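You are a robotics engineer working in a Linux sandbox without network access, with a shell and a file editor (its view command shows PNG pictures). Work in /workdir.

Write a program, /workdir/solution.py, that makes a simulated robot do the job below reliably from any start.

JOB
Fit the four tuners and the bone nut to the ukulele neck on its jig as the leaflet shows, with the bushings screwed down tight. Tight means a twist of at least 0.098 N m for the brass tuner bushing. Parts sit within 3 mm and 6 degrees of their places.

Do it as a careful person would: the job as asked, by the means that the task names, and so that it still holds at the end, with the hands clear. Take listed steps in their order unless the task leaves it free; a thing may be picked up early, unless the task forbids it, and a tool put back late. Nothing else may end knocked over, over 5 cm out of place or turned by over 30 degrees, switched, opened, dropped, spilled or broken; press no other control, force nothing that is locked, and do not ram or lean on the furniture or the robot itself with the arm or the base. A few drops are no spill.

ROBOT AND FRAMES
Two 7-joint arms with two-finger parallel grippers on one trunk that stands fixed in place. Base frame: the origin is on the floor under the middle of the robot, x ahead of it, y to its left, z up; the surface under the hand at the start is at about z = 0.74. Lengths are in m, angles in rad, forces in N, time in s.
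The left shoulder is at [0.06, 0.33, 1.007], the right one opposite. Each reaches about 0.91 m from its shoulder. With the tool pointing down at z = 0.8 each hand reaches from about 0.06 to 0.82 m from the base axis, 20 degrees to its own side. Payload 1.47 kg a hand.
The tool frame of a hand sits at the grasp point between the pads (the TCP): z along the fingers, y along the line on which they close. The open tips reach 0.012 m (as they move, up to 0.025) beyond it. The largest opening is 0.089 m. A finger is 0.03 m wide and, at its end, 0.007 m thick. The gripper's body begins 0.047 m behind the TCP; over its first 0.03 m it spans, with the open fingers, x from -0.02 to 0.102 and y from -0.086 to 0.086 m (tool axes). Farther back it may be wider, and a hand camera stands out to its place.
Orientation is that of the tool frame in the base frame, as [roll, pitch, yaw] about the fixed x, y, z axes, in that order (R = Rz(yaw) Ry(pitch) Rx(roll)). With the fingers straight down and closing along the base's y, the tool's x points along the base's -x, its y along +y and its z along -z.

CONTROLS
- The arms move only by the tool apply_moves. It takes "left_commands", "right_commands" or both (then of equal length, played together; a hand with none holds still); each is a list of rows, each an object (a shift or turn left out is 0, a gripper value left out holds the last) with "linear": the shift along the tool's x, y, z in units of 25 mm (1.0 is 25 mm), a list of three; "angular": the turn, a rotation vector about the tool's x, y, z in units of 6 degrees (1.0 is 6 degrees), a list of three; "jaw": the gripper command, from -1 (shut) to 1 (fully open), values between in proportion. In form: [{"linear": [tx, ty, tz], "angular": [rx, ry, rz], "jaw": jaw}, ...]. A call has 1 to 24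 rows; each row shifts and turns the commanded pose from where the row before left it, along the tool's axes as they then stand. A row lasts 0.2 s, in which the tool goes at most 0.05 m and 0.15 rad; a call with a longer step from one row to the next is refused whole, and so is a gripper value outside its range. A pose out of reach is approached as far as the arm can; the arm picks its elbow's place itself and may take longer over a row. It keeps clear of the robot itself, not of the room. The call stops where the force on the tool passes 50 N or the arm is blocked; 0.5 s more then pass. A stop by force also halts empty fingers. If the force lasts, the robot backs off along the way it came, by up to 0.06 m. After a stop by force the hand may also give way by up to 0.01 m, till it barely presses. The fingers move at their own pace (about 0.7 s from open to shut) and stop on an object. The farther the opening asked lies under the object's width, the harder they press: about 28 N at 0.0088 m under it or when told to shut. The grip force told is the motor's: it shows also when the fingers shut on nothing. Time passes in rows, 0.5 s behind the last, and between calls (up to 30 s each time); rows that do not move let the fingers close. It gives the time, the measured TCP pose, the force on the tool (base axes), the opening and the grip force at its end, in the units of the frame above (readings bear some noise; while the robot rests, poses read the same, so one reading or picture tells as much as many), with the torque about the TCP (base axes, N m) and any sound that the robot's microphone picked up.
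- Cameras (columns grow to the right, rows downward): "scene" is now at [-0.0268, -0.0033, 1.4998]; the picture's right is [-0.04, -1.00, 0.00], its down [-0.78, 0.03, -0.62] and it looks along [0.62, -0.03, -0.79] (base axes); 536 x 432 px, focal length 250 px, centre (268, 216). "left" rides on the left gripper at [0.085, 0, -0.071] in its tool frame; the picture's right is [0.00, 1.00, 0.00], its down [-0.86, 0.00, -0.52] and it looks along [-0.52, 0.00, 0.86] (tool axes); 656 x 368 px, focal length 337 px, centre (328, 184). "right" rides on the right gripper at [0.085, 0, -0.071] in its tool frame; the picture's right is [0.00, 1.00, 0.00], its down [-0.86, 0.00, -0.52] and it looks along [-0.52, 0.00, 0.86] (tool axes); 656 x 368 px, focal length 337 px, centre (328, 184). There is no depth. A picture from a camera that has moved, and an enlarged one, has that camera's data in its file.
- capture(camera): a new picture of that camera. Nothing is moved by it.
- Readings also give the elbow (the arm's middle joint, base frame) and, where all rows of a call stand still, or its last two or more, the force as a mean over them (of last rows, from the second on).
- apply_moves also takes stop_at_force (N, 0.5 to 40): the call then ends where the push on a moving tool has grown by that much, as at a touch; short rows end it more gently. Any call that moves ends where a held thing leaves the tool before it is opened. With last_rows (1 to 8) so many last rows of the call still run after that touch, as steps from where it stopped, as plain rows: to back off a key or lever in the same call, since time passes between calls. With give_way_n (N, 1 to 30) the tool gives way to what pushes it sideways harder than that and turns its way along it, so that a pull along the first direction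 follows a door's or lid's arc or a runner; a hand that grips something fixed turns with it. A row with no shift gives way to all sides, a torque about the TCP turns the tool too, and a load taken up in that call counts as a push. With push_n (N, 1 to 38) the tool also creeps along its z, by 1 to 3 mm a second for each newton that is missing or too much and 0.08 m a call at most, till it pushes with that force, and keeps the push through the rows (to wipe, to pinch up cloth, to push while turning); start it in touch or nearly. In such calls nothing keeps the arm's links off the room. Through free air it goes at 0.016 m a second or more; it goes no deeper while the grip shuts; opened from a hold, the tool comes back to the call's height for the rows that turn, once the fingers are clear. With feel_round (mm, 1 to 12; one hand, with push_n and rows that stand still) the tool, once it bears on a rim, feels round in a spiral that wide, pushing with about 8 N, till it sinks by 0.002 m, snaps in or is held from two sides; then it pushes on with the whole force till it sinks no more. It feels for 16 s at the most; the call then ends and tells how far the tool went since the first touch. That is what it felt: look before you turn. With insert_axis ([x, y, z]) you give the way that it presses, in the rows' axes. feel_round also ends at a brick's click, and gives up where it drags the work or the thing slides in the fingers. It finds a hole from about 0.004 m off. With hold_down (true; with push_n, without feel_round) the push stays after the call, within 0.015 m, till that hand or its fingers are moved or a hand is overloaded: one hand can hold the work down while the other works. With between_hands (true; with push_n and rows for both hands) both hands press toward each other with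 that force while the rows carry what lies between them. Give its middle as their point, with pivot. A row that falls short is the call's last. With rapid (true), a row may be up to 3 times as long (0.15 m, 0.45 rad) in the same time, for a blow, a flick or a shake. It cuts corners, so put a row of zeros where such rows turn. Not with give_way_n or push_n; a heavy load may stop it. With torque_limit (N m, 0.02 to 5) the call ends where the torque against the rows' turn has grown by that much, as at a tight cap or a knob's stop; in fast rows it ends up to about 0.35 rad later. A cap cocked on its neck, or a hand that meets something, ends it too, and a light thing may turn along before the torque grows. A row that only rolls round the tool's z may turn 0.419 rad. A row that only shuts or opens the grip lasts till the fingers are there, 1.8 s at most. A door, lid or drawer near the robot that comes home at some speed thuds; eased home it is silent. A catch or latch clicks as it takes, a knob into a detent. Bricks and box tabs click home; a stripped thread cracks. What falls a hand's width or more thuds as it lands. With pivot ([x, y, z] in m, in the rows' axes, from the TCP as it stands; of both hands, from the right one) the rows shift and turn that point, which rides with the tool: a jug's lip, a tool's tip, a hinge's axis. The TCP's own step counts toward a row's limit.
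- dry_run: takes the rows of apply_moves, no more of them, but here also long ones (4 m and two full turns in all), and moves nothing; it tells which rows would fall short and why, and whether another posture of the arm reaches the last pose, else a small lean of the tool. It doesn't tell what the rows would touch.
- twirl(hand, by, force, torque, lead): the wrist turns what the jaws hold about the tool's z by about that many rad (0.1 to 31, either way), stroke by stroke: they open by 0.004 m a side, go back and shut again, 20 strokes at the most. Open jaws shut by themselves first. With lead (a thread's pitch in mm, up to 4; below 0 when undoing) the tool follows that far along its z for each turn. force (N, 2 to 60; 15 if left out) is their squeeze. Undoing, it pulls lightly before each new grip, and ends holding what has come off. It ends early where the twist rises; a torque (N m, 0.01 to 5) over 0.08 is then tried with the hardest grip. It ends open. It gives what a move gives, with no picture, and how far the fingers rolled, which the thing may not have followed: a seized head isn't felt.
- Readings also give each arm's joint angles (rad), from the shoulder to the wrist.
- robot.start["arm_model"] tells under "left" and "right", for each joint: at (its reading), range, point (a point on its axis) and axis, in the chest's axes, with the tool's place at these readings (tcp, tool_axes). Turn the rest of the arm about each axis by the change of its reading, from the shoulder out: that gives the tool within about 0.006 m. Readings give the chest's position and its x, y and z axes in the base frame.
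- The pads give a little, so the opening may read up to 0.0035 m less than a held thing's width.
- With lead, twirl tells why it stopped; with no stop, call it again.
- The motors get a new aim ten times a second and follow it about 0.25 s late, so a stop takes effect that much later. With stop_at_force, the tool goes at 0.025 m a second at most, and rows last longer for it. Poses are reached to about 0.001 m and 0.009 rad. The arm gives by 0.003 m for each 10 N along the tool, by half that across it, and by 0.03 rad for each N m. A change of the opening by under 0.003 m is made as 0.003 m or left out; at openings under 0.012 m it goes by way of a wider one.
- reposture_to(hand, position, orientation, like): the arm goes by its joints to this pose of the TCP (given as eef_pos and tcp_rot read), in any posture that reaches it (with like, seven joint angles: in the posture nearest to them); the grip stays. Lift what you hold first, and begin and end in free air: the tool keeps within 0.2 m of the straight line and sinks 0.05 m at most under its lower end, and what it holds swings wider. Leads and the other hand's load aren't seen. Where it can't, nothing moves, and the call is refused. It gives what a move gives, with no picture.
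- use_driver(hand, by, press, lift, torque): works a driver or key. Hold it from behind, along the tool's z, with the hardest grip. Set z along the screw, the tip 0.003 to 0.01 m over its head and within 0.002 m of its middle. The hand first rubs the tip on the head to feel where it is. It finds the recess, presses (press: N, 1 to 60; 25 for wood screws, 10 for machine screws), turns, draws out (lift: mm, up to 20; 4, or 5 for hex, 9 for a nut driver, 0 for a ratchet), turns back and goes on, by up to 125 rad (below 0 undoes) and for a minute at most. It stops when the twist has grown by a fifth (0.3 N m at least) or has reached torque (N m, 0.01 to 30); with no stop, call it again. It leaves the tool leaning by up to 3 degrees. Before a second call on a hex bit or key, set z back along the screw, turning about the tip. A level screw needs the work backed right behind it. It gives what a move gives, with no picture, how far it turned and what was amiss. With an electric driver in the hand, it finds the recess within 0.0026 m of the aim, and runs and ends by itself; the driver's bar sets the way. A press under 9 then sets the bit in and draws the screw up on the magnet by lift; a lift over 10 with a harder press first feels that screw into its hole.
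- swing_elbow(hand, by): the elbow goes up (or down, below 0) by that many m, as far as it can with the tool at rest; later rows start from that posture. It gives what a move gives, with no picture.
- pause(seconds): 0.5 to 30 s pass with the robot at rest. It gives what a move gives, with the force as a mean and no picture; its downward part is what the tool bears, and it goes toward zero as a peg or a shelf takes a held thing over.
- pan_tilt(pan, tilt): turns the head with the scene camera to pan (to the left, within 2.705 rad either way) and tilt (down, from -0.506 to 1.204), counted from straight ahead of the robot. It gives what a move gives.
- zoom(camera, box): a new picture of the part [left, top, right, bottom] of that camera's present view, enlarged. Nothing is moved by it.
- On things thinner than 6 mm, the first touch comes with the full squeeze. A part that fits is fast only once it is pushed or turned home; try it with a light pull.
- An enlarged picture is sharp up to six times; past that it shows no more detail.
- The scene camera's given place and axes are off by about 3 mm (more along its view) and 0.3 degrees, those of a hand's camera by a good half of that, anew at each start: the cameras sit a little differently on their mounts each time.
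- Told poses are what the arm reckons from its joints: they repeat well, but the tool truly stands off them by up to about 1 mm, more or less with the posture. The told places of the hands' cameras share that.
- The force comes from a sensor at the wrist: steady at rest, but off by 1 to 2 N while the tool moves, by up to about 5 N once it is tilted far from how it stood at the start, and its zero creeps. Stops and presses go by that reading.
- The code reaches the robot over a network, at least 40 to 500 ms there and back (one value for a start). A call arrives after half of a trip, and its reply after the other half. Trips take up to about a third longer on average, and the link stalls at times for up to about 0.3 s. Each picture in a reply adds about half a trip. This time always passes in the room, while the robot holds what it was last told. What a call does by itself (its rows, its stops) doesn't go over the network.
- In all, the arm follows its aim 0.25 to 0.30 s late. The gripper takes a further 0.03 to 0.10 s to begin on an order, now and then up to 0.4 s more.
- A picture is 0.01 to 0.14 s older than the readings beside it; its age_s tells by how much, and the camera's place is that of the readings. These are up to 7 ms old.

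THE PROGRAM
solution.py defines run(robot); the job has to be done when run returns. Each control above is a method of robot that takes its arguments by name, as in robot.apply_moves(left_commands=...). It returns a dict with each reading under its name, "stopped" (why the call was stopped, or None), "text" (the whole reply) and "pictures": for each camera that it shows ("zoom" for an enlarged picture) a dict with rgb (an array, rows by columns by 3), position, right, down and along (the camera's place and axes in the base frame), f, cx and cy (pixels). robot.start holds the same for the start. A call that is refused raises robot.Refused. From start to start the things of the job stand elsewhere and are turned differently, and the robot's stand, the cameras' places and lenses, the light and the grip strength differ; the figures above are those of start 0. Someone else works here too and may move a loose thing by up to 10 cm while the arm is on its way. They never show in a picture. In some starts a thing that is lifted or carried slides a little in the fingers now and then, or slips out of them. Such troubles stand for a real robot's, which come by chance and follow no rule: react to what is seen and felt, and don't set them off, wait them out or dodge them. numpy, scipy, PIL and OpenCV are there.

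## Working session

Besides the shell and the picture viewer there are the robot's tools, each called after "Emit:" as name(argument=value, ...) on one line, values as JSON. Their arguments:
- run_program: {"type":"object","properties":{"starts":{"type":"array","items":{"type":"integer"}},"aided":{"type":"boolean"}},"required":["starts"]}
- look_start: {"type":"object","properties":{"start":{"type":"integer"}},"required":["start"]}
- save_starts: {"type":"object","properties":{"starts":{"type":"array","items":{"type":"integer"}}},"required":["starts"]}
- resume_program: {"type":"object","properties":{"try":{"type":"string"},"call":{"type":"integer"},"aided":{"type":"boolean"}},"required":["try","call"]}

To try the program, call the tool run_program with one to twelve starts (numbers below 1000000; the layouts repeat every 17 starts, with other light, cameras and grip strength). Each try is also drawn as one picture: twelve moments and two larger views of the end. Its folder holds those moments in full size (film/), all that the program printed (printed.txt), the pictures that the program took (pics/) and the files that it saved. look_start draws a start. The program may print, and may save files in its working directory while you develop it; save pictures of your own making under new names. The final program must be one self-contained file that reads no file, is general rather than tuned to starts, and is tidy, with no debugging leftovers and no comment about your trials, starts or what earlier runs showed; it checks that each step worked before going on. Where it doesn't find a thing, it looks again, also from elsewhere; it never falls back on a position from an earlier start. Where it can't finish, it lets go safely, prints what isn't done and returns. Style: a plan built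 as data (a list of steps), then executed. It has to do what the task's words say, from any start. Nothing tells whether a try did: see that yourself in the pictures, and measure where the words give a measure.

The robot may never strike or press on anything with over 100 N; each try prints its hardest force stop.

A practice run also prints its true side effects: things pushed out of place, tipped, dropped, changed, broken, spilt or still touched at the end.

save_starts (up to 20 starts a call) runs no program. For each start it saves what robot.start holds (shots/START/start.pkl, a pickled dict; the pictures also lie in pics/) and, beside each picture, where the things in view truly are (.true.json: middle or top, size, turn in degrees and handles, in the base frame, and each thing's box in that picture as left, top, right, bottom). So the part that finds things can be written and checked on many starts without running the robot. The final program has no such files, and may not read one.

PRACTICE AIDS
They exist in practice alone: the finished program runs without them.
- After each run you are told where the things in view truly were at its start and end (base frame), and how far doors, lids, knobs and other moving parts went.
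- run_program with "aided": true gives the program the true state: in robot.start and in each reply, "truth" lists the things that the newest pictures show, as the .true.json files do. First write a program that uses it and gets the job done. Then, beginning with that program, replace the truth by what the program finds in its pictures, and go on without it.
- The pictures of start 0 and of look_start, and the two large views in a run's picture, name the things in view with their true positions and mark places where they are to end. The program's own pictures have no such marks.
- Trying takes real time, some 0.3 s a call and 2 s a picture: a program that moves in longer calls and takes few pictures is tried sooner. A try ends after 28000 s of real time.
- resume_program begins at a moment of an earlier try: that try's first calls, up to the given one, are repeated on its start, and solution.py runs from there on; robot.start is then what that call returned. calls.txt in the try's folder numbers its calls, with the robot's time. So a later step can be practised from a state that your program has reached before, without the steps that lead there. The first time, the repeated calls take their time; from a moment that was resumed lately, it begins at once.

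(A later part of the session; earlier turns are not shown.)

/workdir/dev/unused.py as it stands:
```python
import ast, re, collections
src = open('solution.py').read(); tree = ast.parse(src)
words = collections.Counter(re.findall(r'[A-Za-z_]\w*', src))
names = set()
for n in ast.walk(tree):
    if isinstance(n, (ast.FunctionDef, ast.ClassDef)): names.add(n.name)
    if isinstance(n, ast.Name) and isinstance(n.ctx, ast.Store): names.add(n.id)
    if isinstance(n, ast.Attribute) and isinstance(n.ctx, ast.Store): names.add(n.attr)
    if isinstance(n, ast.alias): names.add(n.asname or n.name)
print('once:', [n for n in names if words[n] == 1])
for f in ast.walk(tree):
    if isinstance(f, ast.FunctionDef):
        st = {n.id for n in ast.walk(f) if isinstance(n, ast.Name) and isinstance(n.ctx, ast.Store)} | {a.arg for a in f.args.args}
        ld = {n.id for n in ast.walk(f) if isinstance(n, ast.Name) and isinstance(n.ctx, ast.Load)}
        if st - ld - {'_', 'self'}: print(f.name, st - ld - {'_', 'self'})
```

```bash
cd /workdir && export OMP_NUM_THREADS=1 OPENBLAS_NUM_THREADS=1 && awk 'length>120' src/*.py; python3 dev/unused.py; wc -l src/*.py; diff -r src dev/src_024; cat dev/build.py
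```

```text
once: []
   96 src/a_geom.py
  199 src/b_shapes.py
  193 src/c_vision.py
  197 src/d_arm.py
  321 src/e_kinds.py
  170 src/f_grasp.py
  413 src/g_bench.py
  404 src/h_job.py
 1993 total
diff -r src/e_kinds.py dev/src_024/e_kinds.py
73c73
<     attitudes(*[(up, 360, 10) for up in (Z, X, -X, Y, polar(140, -90))]), any_tint, 1, 0.31,
---
>     attitudes(*[(up, 360, 10) for up in (Z, X, -X, Y, polar(140, -90))]), any_tint, 1, 0.36,
103c103
<     attitudes(*[(polar(roll), 360, 5) for roll in (0, -15, 15, -30, 30, -45, 45)]), reddish, 0.6, 0.38,
---
>     attitudes(*[(polar(roll), 360, 5) for roll in (0, -15, 15, -30, 30, -45, 45)]), reddish, 0.6, 0.45,
diff -r src/h_job.py dev/src_024/h_job.py
63c63
<         if match.score < 0.85 * thing.kind.least_score or slid or leans:
---
>         if match.score < 0.7 * thing.kind.least_score or slid or leans:
146c146
<         if match.score < 1.25 * TUNER_KIND.least_score or not self.tuner_in(hole):
---
>         if match.score < TUNER_KIND.least_score or not self.tuner_in(hole):
155c155
<             doubtful = [t for t in doubtful if fit_level(views, TUNER, t.pose, 2).score < 0.9 * TUNER_KIND.least_score]
---
>             doubtful = [t for t in doubtful if fit_level(views, TUNER, t.pose, 2).score < 0.8 * TUNER_KIND.least_score]
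import glob,sys
src=''.join(open(f).read() for f in sorted(glob.glob('/workdir/src/*.py')))
for f in sys.argv[1:]: src+='\n\n'+open(f).read()
open('/workdir/solution.py','w').write(src); compile(src,'s','exec'); print(len(src.splitlines()),'lines')
```

```bash
cd /workdir && cat src/h_job.py
```

```text
# ---------------------------------------------------------------- the steps of the job

THREAD_START, BUSHING_SEAT = 13.0, HEAD_HEIGHT - 4
LEAD, TWIST = 0.8, 0.2
HEEL_WIDTH = 43.0
POST_TOP = Shape(POST, step=0.5, keep=lambda points: points[:, 2] > 26)
NUDGES = [(0, 0), (-0.9, 0), (0.9, 0), (0, 0.8), (0, -0.8), (-1.6, 0), (1.6, 0)]


def is_at(pose, seat, period=2 * PI):
    """Whether a thing stands well within the allowed 3 mm and 6 degrees of its seat."""
    error = inv(seat) @ pose
    return norm(error[:3, 3]) < 2.2 and max(tilt(error), abs(wrap(heading(error[:3, 0]), period))) < 5 * DEG


class Job(Bench):
    def __init__(self, robot):
        super().__init__(robot)
        self.checked = False

    @property
    def neck(self):
        return self.of_kind(NECK_KIND)[0]

    def tuner_seat(self, hole):
        return self.jig @ upright((*hole, 0), -np.sign(hole[0]) * PI / 2)

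    def nut_seats(self):
        return [self.neck.pose @ upright((0, SLOT_Y, HEAD_HEIGHT), half) for half in (0, PI)]

    def tuner_in(self, hole):
        return next((t for t in self.of_kind(TUNER_KIND) if t.fixed and self.over(t, hole)
                     or is_at(t.pose, self.tuner_seat(hole))), None)

    def bushing_on(self, hole):
        return next((t for t in self.of_kind(BUSHING_KIND) if t.fixed and self.over(t, hole)), None)

    def over(self, thing, hole):
        return norm(moved(inv(self.jig), thing.pose[:3, 3])[:2] - hole) < 8

    def loose(self, kind):
        seated = [self.tuner_in(hole) for hole in HOLES]
        return [thing for thing in self.of_kind(kind) if not thing.fixed and thing not in seated]

    def next_loose(self, kind):
        """The loose thing of a kind that is easiest to take: upright, and near the pocket plate."""
        if not self.loose(kind):
            self.surveyed = False
            raise Trouble(f'no loose {kind.name} was found')
        return min(self.loose(kind), key=lambda t: (t.snags, tilt(t.pose) > 0.1, norm(t.middle - self.jig[:3, 3])))

    def aim_at(self, arm, goal, hover, point, width):
        """Hold the load over its goal and look at both. Sees that it still sits right in the fingers,
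        and gives the picture."""
        thing, held = arm.load[:2]
        self.travel(arm, raised(level_hold(goal, held), hover))
        view = arm.look(point, width)
        match = fit([(view, thing.body[0])], arm.pose @ held, (2, 1, 0.1), (0.03, 0.03, 0.05), 2, arm.pose[:3, :3])
        slid = apart(match.pose, arm.pose @ held)[0] > 2.5
        leans = tilt(match.pose) > 2 * DEG + 0.8 / thing.kind.shape.radius
        if match.score < 0.85 * thing.kind.least_score or slid or leans:
            raise Trouble(f'the {thing.kind.name} sits askew in the fingers')
        arm.load = arm.load._replace(held=inv(arm.pose) @ match.pose)
        view.own.append((thing.body[0], match.pose))
        return view

    def height(self, arm, goal):
        """How far the load is over its goal."""
        arm.rest()
        return (arm.pose @ arm.load.held - goal)[2, 3]

    def lower(self, arm, goal, drop, force):
        """Lower the load from over its goal till it bears; gives how far it stays over the goal."""
        arm.settle(raised(level_hold(goal, arm.load.held), drop))
        for _ in range(2):
            if (height := self.height(arm, goal)) > 1.5:
                arm.shift(-(height + 3) * Z, 2, stop_at_force=force)
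        return self.height(arm, goal)

    def rub(self, arm, goal, offsets):
        """Slide the load through level offsets under a light push; gives how far it stays over its goal."""
        arm.play([frame(offset) @ arm.aim for offset in offsets], push_n=5)
        return self.height(arm, goal)

    def insert(self, arm, goal, drop, force, slack):
        """Lower the load to its goal; where it lands on a rim, try again a little to the side."""
        for nudge in NUDGES:
            if self.lower(arm, frame(arm.aim[:3, :2] @ nudge) @ goal, drop, force) < slack:
                return
            arm.shift(2 * Z)
        raise Trouble(f'the {arm.load.thing.kind.name} would not go in')

    def press(self, arm, point):
        """Press a thing home at a point on its top with the tips of the shut fingers; gives how much
        higher than that point it was felt."""
        arm.set_opening(0)
        arm.settle(tool(point + (8 + fingertip(0)) * Z, lean_and_yaw(arm.aim)[1]))
        arm.shift(-13 * Z, 1.5, stop_at_force=10)
        felt = arm.pose[2, 3] - fingertip(0) - point[2]
        arm.shift(35 * Z, 12)
        return felt

    def refit_jig(self, view, shape, pose, shift=2.0, turn=0.001):
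        """Correct the jig's place by a picture of a shape that is fixed to it."""
        match = fit([(view, shape)], pose, (shift, shift, 0), (0, 0, turn), 3)
        if match.score < 0.25:
            self.surveyed = False
            raise Trouble('the jig is not where it was')
        self.move_jig(match.pose @ inv(pose) @ self.jig)

    # -- clearing the jig

    def in_the_way(self):
        """Loose things on or beside the pocket plate, and small ones where the neck will lie."""
        def blocks(thing):
            x, y = moved(inv(self.jig), thing.points)[:, :2].T
            on_bed = (abs(x) < 42) & (y > -335) & (y < 0) & (thing.kind is not TUNER_KIND)
            return (on_bed | (abs(x) < 62) & (abs(y) < 60)).any()

        loose = [] if self.has_neck() else [thing for kind in [NECK_KIND, *PARTS] for thing in self.loose(kind)]
        return [thing for thing in loose if blocks(thing)]

    def is_clear(self):
        return not self.in_the_way()

    def clear_jig(self):
        for _ in self.in_the_way():
            thing = max(self.in_the_way(), key=lambda t: (t.kind is NECK_KIND, -t.snags, t.points[:, 2].max()))
            (self.rest_neck if thing.kind is NECK_KIND else self.carry_aside)(thing)

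    # -- tuners

    def fit_tuner(self, hole):
        tuner = self.next_loose(TUNER_KIND)
        arm, goal = self.fetch(tuner, [self.tuner_seat(hole)])
        view = self.aim_at(arm, goal, 14, moved(self.jig, (*hole / 2, 12)), 130)
        view.covers = self.bodies()[1:]
        self.refit_jig(view, PLATE, self.jig)
        self.insert(arm, self.tuner_seat(hole), 7, 5, 2)
        self.release(arm, 4)
        view = self.look(arm, tuner.middle, 80, tuner)
        match = fit_level([view], TUNER, self.tuner_seat(hole), 2)
        tuner.pose = match.pose
        if match.score < 1.25 * TUNER_KIND.least_score or not self.tuner_in(hole):
            self.doubt(tuner, 'was not seen to stand in its pocket')
        tuner.pose = self.tuner_seat(hole)

    # -- neck

    def check_tuners(self):
        doubtful = [self.tuner_in(hole) for hole in HOLES]
        for views in self.glances(moved(self.jig, 15 * Z), 130, 3, *doubtful):
            doubtful = [t for t in doubtful if fit_level(views, TUNER, t.pose, 2).score < 0.9 * TUNER_KIND.least_score]
            if not doubtful:
                return
        self.lose(doubtful[0], 'is no longer in its pocket')

    def lay_neck(self):
        neck, seat = self.next_loose(NECK_KIND), raised(self.jig, NECK_SEAT)
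        self.check_tuners()
        arm, _ = self.fetch(neck, [seat])
        self.aim_at(arm, seat, POST_HEIGHT - NECK_SEAT + 12, moved(seat, (0, -50, 50)), 200)
        self.insert(arm, seat, POST_HEIGHT - NECK_SEAT + 6, 6, 8)
        for radius in (0.8, 1.5, 2.2, 3):
            if self.height(arm, seat) > 1.5:
                self.rub(arm, seat, [*ring(disc(radius, sides=12), 0), radius * X, 0 * X])
        self.release(arm, 5)
        self.press(arm, moved(seat, (0, -100, FRETBOARD_HEIGHT + 1)))
        for views in self.glances(moved(seat, (0, -15, HEAD_HEIGHT)), 140, 3, neck):
            match = fit([(v, NECK) for v in views], seat, (2, 2, 2), (0.03, 0.03, 0.03), 2)
            if match.score > NECK_KIND.least_score and is_at(match.pose, seat):
                neck.pose = fit_level(views, NECK, seat, 2).pose
                for thing in (neck, *map(self.tuner_in, HOLES)):
                    thing.fixed = True
                return
        self.doubt(neck, 'does not lie flat over the posts')

    def hold_neck(self, arm):
        """Grip the neck near its heel, square on the jig, so that screwing cannot turn it."""
        grip = tool((0, -255, NECK_SEAT + 7 + fingertip(HEEL_WIDTH)), PI / 2)
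        if not arm.reaches(self.jig @ grip, self.jig @ raised(grip, 60)):
            return
        self.fly(arm, self.jig @ raised(grip, 60), WIDE_OPEN)
        view = arm.look(moved(self.jig, (0, -280, 10)), 100)
        view.covers = self.bodies()[1:]
        self.refit_jig(view, JIG, self.jig, 0.1, 0.02)
        arm.settle(self.jig @ grip)
        arm.set_opening(0)
        if abs(arm.opening - HEEL_WIDTH) > 5:
            self.surveyed = False
            raise Trouble('the neck was not gripped as meant')
        self.neck.pose = frame(self.neck.pose[:3, 3], self.jig[:3, :3])

    # -- bushings

    def start_bushing(self, hole):
        bushing = self.next_loose(BUSHING_KIND)
        drop = POST_HEIGHT - NECK_SEAT - THREAD_START + 3
        goals = [self.neck.pose @ upright((*hole, THREAD_START), turn) for turn in np.arange(4) * PI / 6]
        arm, goal = self.fetch(bushing, goals)
        view = self.aim_at(arm, goal, drop + 12, goal[:3, 3] + 18 * Z, 70)
        tuner = self.tuner_in(hole)
        view.covers = self.bodies(tuner)
        post = fit([(view, POST_TOP)], frame((*goal[:2, 3], self.jig[2, 3])), (1.2, 1.2, 0), (0, 0, 0), 2.5)
        if post.score < 0.3:
            self.surveyed = False
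            raise Trouble('the post is not where it was')
        goal[:2, 3] = tuner.pose[:2, 3] = post.pose[:2, 3]
        self.insert(arm, goal, drop, 4, 4)
        self.release(arm, 4)
        bushing.fixed = True

    def is_tight(self, hole):
        return bool(self.bushing_on(hole)) and self.bushing_on(hole).tight

    def gauge(self, bushing):
        """Find how a bushing is turned and how high it stands on its post; gives that height over
        the neck's underside."""
        guesses = [upright((*bushing.pose[:2, 3], self.neck.pose[2, 3] + height), yaw * DEG)
                   for height in (BUSHING_SEAT, 10.5, THREAD_START) for yaw in (0, 20, 40)]
        for views in self.glances(bushing.middle, 50, 3, bushing):
            match = max((fit([(v, BUSHING) for v in views], guess, (1, 1, 2), (0, 0, 0.3), 2) for guess in guesses),
                        key=lambda m: m.score)
            if match.score > BUSHING_KIND.least_score:
                bushing.pose = match.pose
                return (match.pose - self.neck.pose)[2, 3]
        self.lose(bushing, 'is not on its post')

    def tighten(self, hole):
        bushing = self.bushing_on(hole)
        height = self.gauge(bushing)
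        ground, hand = self.ground(), body_points(20)
        post = np.r_[bushing.pose[:2, 3], self.neck.pose[2, 3] + FLANGE_TOP + 1 + fingertip(12)]
        yaws = [yaw for yaw in heading(bushing.pose[:3, 0]) + np.arange(6) * PI / 3
                if all(ground.room(moved(tool(post + 8 * Z, yaw + a), hand), 6) > 2 for a in np.linspace(-1.6, 1.6, 5))]
        at_head = max(self.arms, key=lambda arm: arm.sign * self.jig[1, 1])
        options = [(abs(angles[6]) + 10 * (arm is not at_head), arm, yaw) for arm, yaw in product(self.arms, yaws)
                   if (angles := arm.solve(tool(post + height * Z, yaw))) is not None]
        if not options:
            raise Trouble('no hand can turn the bushing')
        _, arm, yaw = min(options, key=lambda option: option[0])
        self.travel(arm, tool(post + 35 * Z, yaw), 20)
        try:
            if arm is at_head:
                self.hold_neck(self.other(arm))
            firm = self.screw(arm, post, height)
            arm.shift(40 * Z, 12)
        finally:
            self.other(arm).set_opening(WIDE_OPEN)
        bushing.tight = self.gauge(bushing) < BUSHING_SEAT + 1.5 and firm

    def screw(self, arm, post, height):
        """Twirl a bushing down, centring on it anew now and then; tells whether the twist rose twice."""
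        stops = 0
        for _ in range(10):
            arm.settle(tool(post + height * Z, lean_and_yaw(arm.aim)[1]))
            turn = float(np.clip(2 * PI * (height - BUSHING_SEAT) / LEAD, 8, 13))
            lead = LEAD if height > BUSHING_SEAT + 0.5 else 0.1
            reply = arm.call('twirl', hand=arm.side, by=turn, lead=lead, torque=TWIST)
            arm.aim = arm.pose
            height = max(BUSHING_SEAT, height - lead * turn / (2 * PI))
            stops += 'torque' in (reply['stopped'] or '')
            if stops == 2:
                return True
        return False

    # -- nut

    def nut_in_slot(self):
        """The nut, if it stands in its slot; it may still stick out to one side."""
        for nut in self.of_kind(NUT_KIND) if self.has_neck() else ():
            seat = self.nut_seats()[0]
            aside = np.clip(moved(inv(seat), nut.pose[:3, 3])[0], -4, 4)
            if nut.fixed or is_at(nut.pose, seat @ frame(aside * X), PI):
                return nut
        return None

    def insert_nut(self):
        """Lower the nut into its slot; where it lands on the low ridge, slide it off toward the fretboard."""
        nut = self.next_loose(NUT_KIND)
        arm, goal = self.fetch(nut, [raised(seat, 1.2) for seat in self.nut_seats()])
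        view = self.aim_at(arm, goal, 15, goal[:3, 3] + 10 * Z, 90)
        view.covers = self.bodies(self.neck)[1:]
        self.refit_jig(view, NECK, self.neck.pose)
        goal = min(self.nut_seats(), key=lambda seat: apart(seat, goal)[1])
        to_ridge = self.neck.pose[:3, 1]
        for offset in (0.5, 1.5, 0, 2.5, 1):
            height = self.lower(arm, frame(offset * to_ridge) @ goal, 9, 4)
            for _ in range(5):
                if 3 < height < 6:
                    height = self.rub(arm, goal, np.outer((0.3, 0.6, 0.9, 1.2, 1.2, 1.2), -to_ridge))
            if height <= 3:
                self.release(arm, 4)
                nut.pose = goal
                return
            arm.shift(9 * Z)
        raise Trouble('the nut would not go in')

    def hover_at_slot(self, y, height, yaw, opening):
        """Bring a hand over a place near the slot; gives the arm, and its pose at that place."""
        place = (0, SLOT_Y + y, HEAD_HEIGHT + height)
        poses = [self.neck.pose @ tool(place, yaw + half) for half in (0, PI)]
        options = [(arm, pose) for pose in poses for arm in self.reaching(pose)]
        if not options:
            raise Trouble('no hand reaches the slot')
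        arm, pose = min(options, key=lambda option: (option[0].parked, abs(option[0].wrist_turn(option[1]))))
        self.travel(arm, raised(pose, 15), opening)
        return arm, pose

    def has_nut(self):
        return any(nut.fixed for nut in self.of_kind(NUT_KIND))

    def seat_nut(self):
        """Press the nut home, and pinch its ends together with the fretboard's sides, which are as far apart."""
        nut = self.nut_in_slot()
        arm, _ = self.hover_at_slot(0, NUT_HEIGHT + fingertip(0), 0, 0)
        if self.press(arm, moved(self.nut_seats()[0], NUT_HEIGHT * Z)) < 2.5:
            arm, pose = self.hover_at_slot(-8, 2 + fingertip(NUT_LENGTH), PI / 2, NUT_LENGTH + 14)
            arm.settle(pose)
            for opening in (NUT_LENGTH - 4, NUT_LENGTH + 14):
                arm.set_opening(opening)
            arm.shift(35 * Z, 12)
            nut.fixed = self.sits(nut)
        if not nut.fixed:
            self.doubt(nut, 'was not seen to sit home in its slot')

    def sits(self, nut):
        """Whether the nut stands in its slot, measured against the neck in the same pictures."""
        for views in self.glances(moved(self.nut_seats()[0], NUT.middle), 80, 3, nut, self.neck):
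            self.neck.pose = fit_level(views, NECK, self.neck.pose, 2).pose
            hide(views, self.bodies(nut))
            seat = self.nut_seats()[0]
            match = fit([(v, NUT) for v in views], seat, (2, 1, 0.1), (0.03, 0.03, 0.05), 2, seat[:3, :3])
            if match.score > NUT_KIND.least_score and is_at(match.pose, seat):
                nut.pose = match.pose
                return True
        return False

    # -- the end

    def look_over(self):
        """See once more that each part is within the allowed 3 mm and 6 degrees of its place."""
        neck = self.neck.pose
        seats = {self.neck: neck, self.of_kind(NUT_KIND)[0]: self.nut_seats()[0]}
        for hole in HOLES:
            bushing = self.bushing_on(hole)
            seats[self.tuner_in(hole)] = self.tuner_seat(hole)
            seats[bushing] = frame(moved(neck, (*hole, BUSHING_SEAT)), bushing.pose[:3, :3])
        for views in self.glances(moved(neck, (0, -15, HEAD_HEIGHT)), 140, 3, *self.things):
            for thing, seat in list(seats.items()):
                hide(views, self.bodies(thing))
                match = fit([(v, thing.body[0]) for v in views], seat, (1.5, 1.5, 1.5), (0.01, 0.01, 0.06), 2)
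                if match.score > thing.kind.least_score / 2 and np.less(apart(match.pose, seat), (3, 6 * DEG)).all():
                    del seats[thing]
            if not seats:
                self.checked = True
                return
        raise Trouble('not seen in place: ' + ', '.join(thing.kind.name for thing in seats))

    def hands_clear(self):
        for arm in self.arms:
            self.park(arm)


Step = namedtuple('Step', 'name action is_done arguments', defaults=[()])
NUMBERED = list(enumerate(HOLES, 1))
PLAN = [
    Step('set up the hand cameras', Job.set_up, lambda job: job.calibrated),
    Step('have the hands empty', Job.empty_hands, Job.hands_are_empty),
    Step('find the jig and the parts', Job.survey, lambda job: job.surveyed),
    Step("clear the neck's place on the jig", Job.clear_jig, Job.is_clear),
    *[Step(f'stand tuner {n} in its pocket', Job.fit_tuner, Job.tuner_in, (hole,)) for n, hole in NUMBERED],
    Step('lay the neck over the posts', Job.lay_neck, Job.has_neck),
    *[step for n, hole in NUMBERED for step in (
        Step(f'put bushing {n} on its post', Job.start_bushing, Job.bushing_on, (hole,)),
        Step(f'screw bushing {n} tight', Job.tighten, Job.is_tight, (hole,)))],
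    Step('stand the nut in its slot', Job.insert_nut, Job.nut_in_slot),
    Step('press the nut home and flush', Job.seat_nut, Job.has_nut),
    Step('look the work over', Job.look_over, lambda job: job.checked),
]
TRIES = 10


def attempt(robot, name, action, *arguments):
    try:
        action(*arguments)
    except (Trouble, robot.Refused) as trouble:
        print(f'{name}: {trouble}')


def run(robot):
    job, tries = Job(robot), Counter()

    def open_steps():
        return (step for step in PLAN if job.jig is None and step.arguments or not step.is_done(job, *step.arguments))

    while (step := next(open_steps(), None)) and tries[step.name] < TRIES:
        tries[step.name] += 1
        attempt(robot, step.name, step.action, job, *step.arguments)
    attempt(robot, 'draw the hands back', job.hands_clear)
    undone = [step.name for step in open_steps()]
    print('Not done: ' + '; '.join(undone) if undone else 'Done: tuners, neck, bushings and nut are fitted.')
```

```bash
cd /workdir && cat src/a_geom.py src/b_shapes.py src/c_vision.py
```

```text
"""Fit four tuners, their bushings and the bone nut to a ukulele neck on its jig.

The hand cameras find each thing by matching a model of its edges to their pictures. The job is a
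list of steps (PLAN, at the end); each step has an action and a check, and is tried again from a
fresh look when its check fails. Lengths are in mm, angles in rad, and poses are 4 x 4 matrices in
the base frame unless told otherwise.
"""
from collections import Counter, namedtuple
from dataclasses import dataclass
from functools import cache, lru_cache
from itertools import product

import cv2
import numpy as np
from numpy.linalg import inv, norm
from numpy.lib.stride_tricks import sliding_window_view
from scipy import ndimage
from scipy.spatial.transform import Rotation


class Trouble(Exception):
    """Something did not go as meant; the step is tried again."""


# ---------------------------------------------------------------- geometry

X, Y, Z = np.eye(3)
PI = np.pi
DEG = PI / 180


def rot(vector):
    return cv2.Rodrigues(np.array(vector, float))[0]


def rotvec(matrix):
    return Rotation.from_matrix(matrix[:3, :3]).as_rotvec()


def frame(place=(0, 0, 0), axes=np.eye(3)):
    pose = np.eye(4)
    pose[:3, :3], pose[:3, 3] = axes, place
    return pose


def upright(place, yaw=0.0):
    return frame(place, rot(yaw * Z))


def raised(pose, height):
    return frame(height * Z) @ pose


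def turned(vector, about=(0, 0, 0)):
    """The motion that turns by a rotation vector about a point."""
    axes = rot(vector)
    return frame(about - axes @ about, axes)


def moved(pose, points):
    return np.asarray(points, float) @ pose[:3, :3].T + pose[:3, 3]


def unit(vectors):
    return np.asarray(vectors, float) / np.maximum(norm(vectors, axis=-1, keepdims=True), 1e-12)


def dot(a, b):
    return (a * b).sum(-1)


def wrap(angle, period=2 * PI):
    return (angle + period / 2) % period - period / 2


def heading(vector):
    return np.arctan2(vector[1], vector[0])


def swing(a, b):
    """The shortest rotation vector that takes direction a to direction b."""
    axis = np.cross(a, b)
    return unit(axis) * np.arctan2(norm(axis), a @ b)


def tilt(pose):
    return np.arccos(np.clip(pose[2, 2], -1, 1))


def apart(a, b):
    """Distance and angle between two poses."""
    return norm(a[:3, 3] - b[:3, 3]), norm(rotvec(inv(a) @ b))


def grid(*ranges):
    return np.stack(np.meshgrid(*ranges, indexing='ij'), -1).reshape(-1, len(ranges)).astype(float)


# ---------------------------------------------------------------- models of the things

def oblong(width, length, radius=0.0, at=(0, 0)):
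    """Corners of a rounded rectangle, anticlockwise."""
    arc = np.linspace(0, PI / 2, 4) if radius else np.zeros(1)
    corners = []
    for quarter, signs in enumerate([(1, 1), (-1, 1), (-1, -1), (1, -1)]):
        angles = arc + quarter * PI / 2
        middle = np.multiply(signs, (width / 2 - radius, length / 2 - radius)) + at
        corners.append(middle + radius * np.c_[np.cos(angles), np.sin(angles)])
    return np.vstack(corners)


def disc(radius, at=(0, 0), sides=18):
    angles = np.arange(sides) * 2 * PI / sides
    return at + radius * np.c_[np.cos(angles), np.sin(angles)]


def hexagon(flats):
    """A hexagon with two flats square to y."""
    return disc(flats / np.sqrt(3), sides=6)


def ring(outline, height):
    return np.c_[outline, np.full(len(outline), float(height))]


# Edges are rows of (start, end, normal of one face, normal of the other); planes bound a convex body.
# A smooth piece shows only its outline.
Piece = namedtuple('Piece', 'edges planes smooth', defaults=(None, False))


def solid(*stages, pose=np.eye(4), smooth=False):
    """A convex body that runs through stages of (outline, height), from below."""
    rings = [moved(pose, ring(*stage)) for stage in stages]
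    nexts = [np.roll(r, -1, 0) for r in rings]
    up = np.tile(pose[:3, 2], (len(rings[0]), 1))
    sides = [unit(np.cross(b - a, c - a)) for a, b, c in zip(rings, nexts, rings[1:])]
    faces = [-up, *sides, up]
    edges = [np.stack(row, 1) for row in zip(rings, nexts, faces, faces[1:])]
    edges += [np.stack([a, b, s, np.roll(s, 1, 0)], 1) for a, b, s in zip(rings, rings[1:], sides)]
    planes = np.vstack([np.c_[n, -dot(n, r)] for n, r in zip(faces, [rings[0], *rings])])
    return Piece(np.vstack(edges), np.unique(planes.round(6), axis=0), smooth)


def prism(outline, low, high, **options):
    return solid((outline, low), (outline, high), **options)


def mouth(outline, height, facing=1):
    """The rim of a hole in a face that looks up (or down)."""
    start = ring(outline, height)
    up = np.tile(facing * Z, (len(start), 1))
    return Piece(np.stack([start, np.roll(start, -1, 0), up, up * 0], 1))


def border(outline, low, high):
    """Where a slab's colour ends: the foot of a wall that shows, the top of one that does not."""
    top, foot = ring(outline, high), ring(outline, low)
    out = unit(np.cross(np.roll(top, -1, 0) - top, Z))
    up = np.tile(Z, (len(top), 1))
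    rows = [(top, np.roll(top, -1, 0), -out, out * 0), (foot, np.roll(foot, -1, 0), out, up * 0)]
    return Piece(np.vstack([np.stack(row, 1) for row in rows]))


def unseen(piece):
    """A piece that takes up room, but has no clear edges to look for."""
    return piece._replace(edges=piece.edges * np.array([1, 1, 0, 0])[:, None])


class Shape:
    """A rigid thing: points on its edges to match in pictures, and the bodies that hide them."""

    def __init__(self, *pieces, step=1.0, keep=lambda points: True):
        self.bodies = [p.planes for p in pieces if p.planes is not None]
        corners = [p.edges[:, 0] for p in pieces if p.planes is not None]
        self.balls = [(c.mean(0), norm(c - c.mean(0), axis=1).max()) for c in corners]
        start, end, one, other = np.vstack([p.edges for p in pieces]).transpose(1, 0, 2)
        counts = np.maximum(1, np.round(norm(end - start, axis=1) / step)).astype(int)
        index = np.repeat(np.arange(len(start)), counts)
        share = np.concatenate([(np.arange(n) + 0.5) / n for n in counts])[:, None]
        points = start[index] + (end - start)[index] * share
        kept = np.ones(len(points), bool) & keep(points)
        self.points, index = points[kept], index[kept]
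        smooth = np.concatenate([[p.smooth] * len(p.edges) for p in pieces])[index]
        self.along = unit(end - start)[index]
        self.one, self.other = one[index], other[index]
        self.sharp = (dot(self.one, self.other) < np.cos(40 * DEG)) & ~smooth
        self.middle = (self.points.min(0) + self.points.max(0)) / 2
        self.radius = norm(self.points - self.middle, axis=1).max()
        self._sketches = {}

    def facing(self, eye):
        """Which edge points lie on an outline or a crease that is turned to the eye."""
        rays = eye[..., None, :] - self.points
        one, other = dot(rays, self.one) > 0, dot(rays, self.other) > 0
        return (one != other) | (one & self.sharp)

    def hides(self, points, eye, behind=False):
        """Which points the shape hides from the eye (with behind: also those it backs)."""
        hidden, rays, first = np.zeros(len(points), bool), unit(points - eye), -1 if behind else 0
        for planes, (centre, radius) in zip(self.bodies, self.balls):
            way = centre - eye
            near = np.flatnonzero((rays @ way) ** 2 > way @ way - radius ** 2)
            for start in range(0, len(near), 5000):
                index = near[start:start + 5000]
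                outside = points[index] @ planes[:, :3].T + planes[:, 3] + 0.08
                rate = (eye - points[index]) @ planes[:, :3].T + 1e-9
                enter = np.where(rate < 0, -outside / rate, first).max(1, initial=first)
                hidden[index] |= enter < np.where(rate > 0, -outside / rate, 1).min(1)
        return hidden

    def sketch(self, direction, count=24):
        """Indices of a few edge points that show from about that direction: one row along the
        main run of the edges, one across it."""
        key = tuple(np.round(direction * 5).astype(int))
        if key not in self._sketches:
            eye = self.middle + 300 * unit(key)
            index = np.flatnonzero(self.facing(eye))
            index = index[~self.hides(self.points[index], eye)]
            across = np.cross(self.along[index], unit(key))
            shares = (across @ np.linalg.svd(across, full_matrices=False)[2][:2].T) ** 4
            self._sketches[key] = index[[np.searchsorted(s, (np.arange(count) + 0.5) / count * s[-1])
                                         for s in shares.cumsum(0).T]]
        return self._sketches[key]

    def distance(self, points):
        """About how far points are from the shape (below 0 inside)."""
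        return np.min([np.full(len(points), np.inf)]
                      + [(points @ p[:, :3].T + p[:, 3]).max(1) for p in self.bodies], axis=0)


ALONG_Y = turned(-PI / 2 * X)

# Tuner: the origin is under the middle of its gear case, z runs up the post, y to the button.
CASE_HEIGHT, POST_HEIGHT = 12.7, 40.0
POST = solid((disc(2.9), 19.6), (disc(2.9), 38.6), (disc(1.85), POST_HEIGHT))
TUNER = Shape(
    prism(oblong(19.4, 17.4, 1.2), 0.3, CASE_HEIGHT),
    solid((disc(4.45), CASE_HEIGHT), (disc(4.45), 18), (disc(2.9), 19.6)), POST,
    prism(disc(2.6, (0, -7.8), 12), 9, 22, pose=ALONG_Y, smooth=True),
    solid(*[(oblong(18.5 - 2 * cut, 14 - 2 * cut, 6 - cut, (0, 29)), height)
            for cut, height in [(1.2, 4.6), (0, 6.2), (0, 9.4), (1.2, 11)]], smooth=True))

# Bushing: the origin is under the middle of its shank.
FLANGE_TOP, BUSHING_HEIGHT = 5.2, 11.4
BUSHING = Shape(
    prism(disc(4.3), 0.1, 4), prism(disc(7.45, sides=24), 4.1, FLANGE_TOP - 0.1),
    prism(hexagon(11.5), FLANGE_TOP, BUSHING_HEIGHT),
    mouth(hexagon(5.7), BUSHING_HEIGHT), mouth(hexagon(5.7), 0, -1), step=0.6)

# Nut: the origin is under its middle, x runs along it.
NUT_LENGTH, NUT_HEIGHT = 36, 10.8
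NUT = Shape(prism(oblong(NUT_LENGTH, 6), 0, NUT_HEIGHT), step=0.8)

# Neck: the origin is under the headstock between the four holes, y runs to its tip.
HEAD_HEIGHT, FRETBOARD_HEIGHT, SLOT_Y = 12.2, 18.6, -65.3
HOLES = [np.array(p) for p in product((17.5, -17.5), (-23.0, 23.0))]
NECK_PIECES = [
    prism(np.array([(0, 50.5), (-29, 43.4), (-29, -40.7), (-18.2, -59.5),
                    (18.2, -59.5), (29, -40.7), (29, 43.4)]), 0, HEAD_HEIGHT),
    prism(oblong(35.4, 4.9, at=(0, -59.4)), HEAD_HEIGHT, 16),
    prism(np.array([(18, -68.7), (-18, -68.7), (-23, -321.5), (23, -321.5)]), HEAD_HEIGHT, FRETBOARD_HEIGHT),
    *[mouth(disc(5, hole), HEAD_HEIGHT) for hole in HOLES]]
NECK = Shape(*NECK_PIECES, unseen(prism(oblong(34, 250, at=(0, -184)), 0, HEAD_HEIGHT)), step=1.5)
HEADSTOCK = Shape(*NECK_PIECES, step=1.5, keep=lambda points: points[:, 1] > -75)

# Jig: the origin is on the board under the middle of the pocket plate, with the neck's axes.
BOARD_HEIGHT, PLATE_HEIGHT = 18.0, 4.0
NECK_SEAT, NECK_REST = 12.4, (-120.5, 0, 10)
PLATE_PIECES = [border(oblong(67.8, 91.6, 3), 0, PLATE_HEIGHT),
                *[border(oblong(19.2, 21.2, at=hole)[::-1], 0, PLATE_HEIGHT) for hole in HOLES]]
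JIG_PIECES = [prism(oblong(225, 420, at=(-39.9, -135.1)), -BOARD_HEIGHT, 0),
              prism(oblong(68, 34.8, at=(0, -292.9)), 0, 13),
              *[prism(disc(2.5, (54.4, -90 - 42.1 * i), 10), 0, 6.6) for i in range(4)]]
PLATE = Shape(*PLATE_PIECES, step=1.2)
JIG = Shape(*PLATE_PIECES, *JIG_PIECES, step=2.5)
JIG_BULK = Shape(*JIG_PIECES,
                 *[prism(oblong(w, 92, at=(x, 0)), 0, PLATE_HEIGHT) for x, w in [(-30.5, 7), (0, 16), (30.5, 7)]],
                 *[prism(oblong(68, w, at=(0, y)), 0, PLATE_HEIGHT) for y, w in [(-40, 12), (0, 25), (40, 12)]],
                 *[prism(oblong(58, 16, at=(-120.5, y)), 0, 10) for y in (0, -293)], step=10)


def fingertip(opening):
    """How far the tips reach beyond the TCP: the fingers swing on links."""
    return np.sqrt(55 ** 2 - (opening / 2 - 9) ** 2) - 29.93


def fingers(opening):
    """Both fingers in the tool frame; each is a pad, a plate and a rib."""
    layers = [(29.5, 3.3, 1.1, 0, 2), (31.4, 3.7, 0, 2, 6.85), (19, 6.8, 8, 6.85, 12.3)]
    tip = fingertip(opening)
    return Shape(*[
        prism(oblong(width, 38, radius, (0, 19 + back - tip)), opening / 2 + inner, opening / 2 + outer,
              pose=turned(half * Z) @ ALONG_Y, smooth=True)
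        for half in (0, PI) for width, radius, back, inner, outer in layers],
        keep=lambda points: points[:, 2] > tip - 27)


# ---------------------------------------------------------------- matching models to pictures

class View:
    """A picture, its camera's pose, and the (shape, pose) pairs that may be in the way: the hand's
    own parts, and other covers."""

    def __init__(self, camera, picture, pose, own=()):
        self.camera, self.rgb = camera, np.asarray(picture['rgb'])
        self.pose, self.own, self.covers = pose, list(own), []
        self.focal = picture['f']
        self.centre = np.array([picture['cx'], picture['cy']]) - 0.5
        self._tones = {}

    @property
    def eye(self):
        return self.pose[:3, 3]

    def depth(self, points):
        return (points - self.eye) @ self.pose[:3, 2]

    def pixels(self, points):
        local = (points - self.eye) @ self.pose[:3, :3]
        return local[..., :2] / np.maximum(local[..., 2:], 1) * self.focal + self.centre

    def spots(self, pixels, level):
        """Where the rays through pixels meet a level."""
        rays = np.c_[(pixels - self.centre) / self.focal, np.ones(len(pixels))] @ self.pose[:3, :3].T
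        return self.eye + rays * (level - self.eye[2]) / np.minimum(rays[:, 2:], -0.3)

    def shows(self, points, margin=3):
        pixels = self.pixels(points)
        return ((pixels > margin) & (pixels < np.array(self.rgb.shape[1::-1]) - 1 - margin)).all(-1)

    def covered(self, points):
        hidden = np.zeros(len(points), bool)
        for shape, pose in self.own + self.covers:
            back = inv(pose)
            hidden |= shape.hides(moved(back, points), moved(back, self.eye))
        return hidden

    def tones(self, blur):
        """Brightness, yellowness and redness on a log scale, where shade changes only the first."""
        if blur not in self._tones:
            smooth = cv2.GaussianBlur(self.rgb.astype(np.float32), (0, 0), blur)
            r, g, b = cv2.split(np.log(smooth + 20))
            self._tones[blur] = cv2.merge([(r + g + b) / 3, 2 * (g - b), 2 * (r - g)])
        return self._tones[blur]

    def sample(self, pixels, blur=0.8):
        return cv2.remap(self.tones(blur), pixels.astype(np.float32), None, cv2.INTER_LINEAR,
                         borderMode=cv2.BORDER_REPLICATE)

    def edges(self, pixels, normals, reach):
        """For each pixel, the offset of the likeliest edge along its normal, and that edge's worth."""
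        blur = max(0.8, round(reach / 2.5) / 2)
        count = int(reach / blur / 0.7) + 2
        steps = np.arange(-count, count + 1) * blur * 0.7
        line = pixels[:, None] + normals[:, None] * steps[:, None]
        aside = (normals[:, ::-1] * (1, -1))[:, None] * blur * 1.4
        before, on, after = (self.sample(line + k * aside, blur) for k in (-1, 0, 1))
        profile = (before + on + after) / 3
        across = norm(profile[:, 2:] - profile[:, :-2], axis=2)
        lengthwise = norm(after - before, axis=2)[:, 2:-2] / 2
        left, peak, right = across[:, :-2], across[:, 1:-1], across[:, 2:]
        worth = ((peak >= left) & (peak > right)) * peak ** 2 / (peak ** 2 + 4 * lengthwise ** 2 + 0.06 ** 2)
        near = np.exp(-0.5 * (steps[2:-2] / (0.6 * reach)) ** 2)
        best = np.arange(len(pixels)), (worth * near * peak / (peak + 0.15)).argmax(1)
        shift = (left[best] - right[best]) / np.minimum(left[best] - 2 * peak[best] + right[best], -1e-6)
        return steps[2:-2][best[1]] + 0.35 * blur * shift.clip(-1, 1), worth[best]


def hide(views, covers):
    for view in views:
        view.covers = covers


def visible(view, shape, pose, outline_only=False):
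    """Indices of the edge points of a shape that a picture should show."""
    eye = moved(inv(pose), view.eye)
    index = np.flatnonzero(shape.facing(eye))
    index = index[view.shows(moved(pose, shape.points[index]))]
    index = index[~shape.hides(shape.points[index], eye, outline_only)]
    return index[~view.covered(moved(pose, shape.points[index]))]


def edge_gaps(view, shape, pose, index, reach):
    """Edge points of a shape, the directions in which a picture tells their place,
    how far the picture's edges are off them, and what these edges are worth."""
    points = moved(pose, shape.points[index])
    if len(index) < 5:
        return points[:0], points[:0], np.zeros(0), np.zeros(0)
    sideways = unit(np.cross(points - view.eye, shape.along[index] @ pose[:3, :3].T))
    pixels = view.pixels(points)
    normals = unit(sideways @ view.pose[:3, :2])
    scale = dot(view.pixels(points + 0.1 * sideways) - pixels, normals) / 0.1
    offsets, worth = view.edges(pixels, normals, max(1.6, reach * np.median(scale)))
    return points, sideways, offsets / scale, worth


Match = namedtuple('Match', 'pose score worst count')
DIRECTIONS = np.arange(8) * PI / 8


def fit(sights, guess, shifts, turns, reach=3.0, axes=np.eye(3), pivot=(0, 0, 0), outline_only=False):
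    """Move a pose till the edges of (view, shape) pairs lie on those of the pictures. Shifts and
    turns tell how unsure the guess is along and about the axes, at a pivot in the shape. The score is
    the share of the visible edges that the pictures bear out; worst is that share on the worst side."""
    basis = np.kron(np.eye(2), axes)
    prior = basis @ np.diag(1 / np.r_[shifts, turns].clip(1e-5) ** 2) @ basis.T
    pose = guess
    for turn, span in enumerate(np.r_[reach, np.geomspace(reach, 0.5, 3 + int(2 * np.log2(max(reach, 1)))), 0.5]):
        if turn % 2 == 0:
            indices = [visible(view, shape, pose, outline_only) for view, shape in sights]
        found = [edge_gaps(view, shape, pose, index, span) for (view, shape), index in zip(sights, indices)]
        points, sideways, gaps, worth = (np.concatenate(column) for column in zip(*found))
        if len(points) < 12:
            return Match(pose, 0.0, 0.0, 0)
        weights = worth / (1 + (gaps / (0.4 * span)) ** 2) / 0.5 ** 2 * min(1, 300 / len(points))
        rows = np.c_[sideways, np.cross(points - moved(pose, pivot), sideways)]
        so_far = np.r_[moved(pose, pivot) - moved(guess, pivot), rotvec(pose @ inv(guess))]
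        step = np.linalg.solve(rows.T @ (rows * weights[:, None]) + prior,
                               rows.T @ (weights * gaps) - prior @ so_far)
        pose = frame(step[:3]) @ turned(step[3:], moved(pose, pivot)) @ pose
    slack = max(0.45, *(1.4 * view.depth(pose[:3, 3]) / view.focal for view, _ in sights))
    borne = worth * np.exp(-0.5 * ((gaps - rows @ step) / slack) ** 2)
    outward = sideways * np.sign(dot(sideways, points - moved(pose, sights[0][1].middle)))[:, None]
    shares = (outward @ ring(disc(1, sides=16), 0).T).clip(0) ** 4
    worst = ((borne @ shares + 2 * borne.mean()) / (shares.sum(0) + 2)).min()
    return Match(pose, float(borne.mean()), float(worst), len(points))


def fit_level(views, shape, guess, reach=3.0):
    """Fit a thing whose height and tilt are known."""
    return fit([(v, shape) for v in views], guess, (5, 5, 0), (0, 0, 0.3), reach)


def edge_map(view, corner, size, level, grain):
    """For each direction and each spot of a level, how much of such an edge the picture shows there."""
    spots = ring(corner + (grid(*map(np.arange, 2 * size)) - 0.5) * grain / 2, level)
    blur = max(0.8, round(0.7 * grain * view.focal / view.depth(spots.mean(0))) / 2)
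    tones = view.sample(view.pixels(spots).reshape(*2 * size, 2), blur)
    inside = view.shows(spots).reshape(2 * size)
    dx, dy = np.gradient(tones, axis=(0, 1))
    xx, xy, yy = dot(dx, dx), dot(dx, dy), dot(dy, dy)
    layers = []
    for angle in DIRECTIONS:
        c, s = np.float32([np.cos(angle), np.sin(angle)])
        across = c * c * xx + 2 * c * s * xy + s * s * yy
        worth = inside * across / (across + 8 * (xx + yy - across) + 0.045 ** 2)
        layers.append(cv2.dilate(worth, np.ones((4, 4)))[1::2, 1::2])
    layers = np.array(layers)
    return (100 + 150 * (layers - 0.5 * layers.mean(0))).astype(np.uint8)


def search(view, shape, groups, level, middle, span, count, likely):
    """Slide sketches of a shape over a picture, within a span round a middle. Gives the best few
    (score, attitude, spot) of each group of attitudes; the spot is where the shape's middle
    appears at that level. likely(spots, tones) weighs the scores."""
    corners = view.spots(grid((0, 1), (0, 1)) * view.rgb.shape[1::-1], level)[:, :2]
    low, high = np.maximum(corners.min(0), middle[:2] - span), np.minimum(corners.max(0), middle[:2] + span)
    if (high - low).min() < 10:
        return []
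    grain = min(1.3, shape.radius / 12)
    cells = np.ceil((high - low) / 90).astype(int)
    side = np.ceil((high - low) / grain / cells).astype(int)
    margin = int(1.8 * shape.radius / grain)
    layers = edge_map(view, low - margin * grain, cells * side + 2 * margin, level, grain)
    windows = sliding_window_view(layers, side, axis=(1, 2))
    spots = ring(low + grid(*map(np.arange, cells * side)) * grain, level).reshape(*cells * side, 3)
    weights = cv2.blur(likely(spots, view.sample(view.pixels(spots))), (5, 5))
    hits = []
    for attitudes in groups:
        scores, which = np.zeros(cells * side), np.zeros(cells * side, int)
        onward = attitudes.transpose(0, 2, 1)[:, None]
        for first in grid(*map(np.arange, cells)).astype(int) * side:
            centre = spots[tuple(first + side // 2)]
            index = np.array([shape.sketch(d) for d in unit(view.eye - centre) @ attitudes])
            rays = centre - view.eye + (shape.points[index] - shape.middle) @ onward
            normals = np.cross(rays, shape.along[index] @ onward)
            sectors = np.round(np.arctan2(normals[..., 1], normals[..., 0]) / DIRECTIONS[1]).astype(int) % 8
            offsets = (view.eye + rays * (level - view.eye[2]) / rays[..., 2:] - centre)[..., :2] / grain
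            places = np.round(offsets).clip(-margin, margin).astype(int) + margin + first
            halves = np.array([windows[s, p[..., 0], p[..., 1]].sum(1, np.uint16) for s, p in zip(sectors, places)])
            sums = halves[:, 0] + halves[:, 1] + 2 * halves.min(1)
            cell = tuple(map(slice, first, first + side))
            scores[cell], which[cell] = sums.max(0) / (4 * index.shape[2]) - 100, sums.argmax(0)
        scores *= weights
        peaks = np.argwhere(scores == ndimage.maximum_filter(scores, 5))
        best = sorted(map(tuple, peaks), key=lambda peak: -scores[peak])[:count]
        hits += [(scores[peak], attitudes[which[peak]], spots[peak]) for peak in best]
    return hits
```

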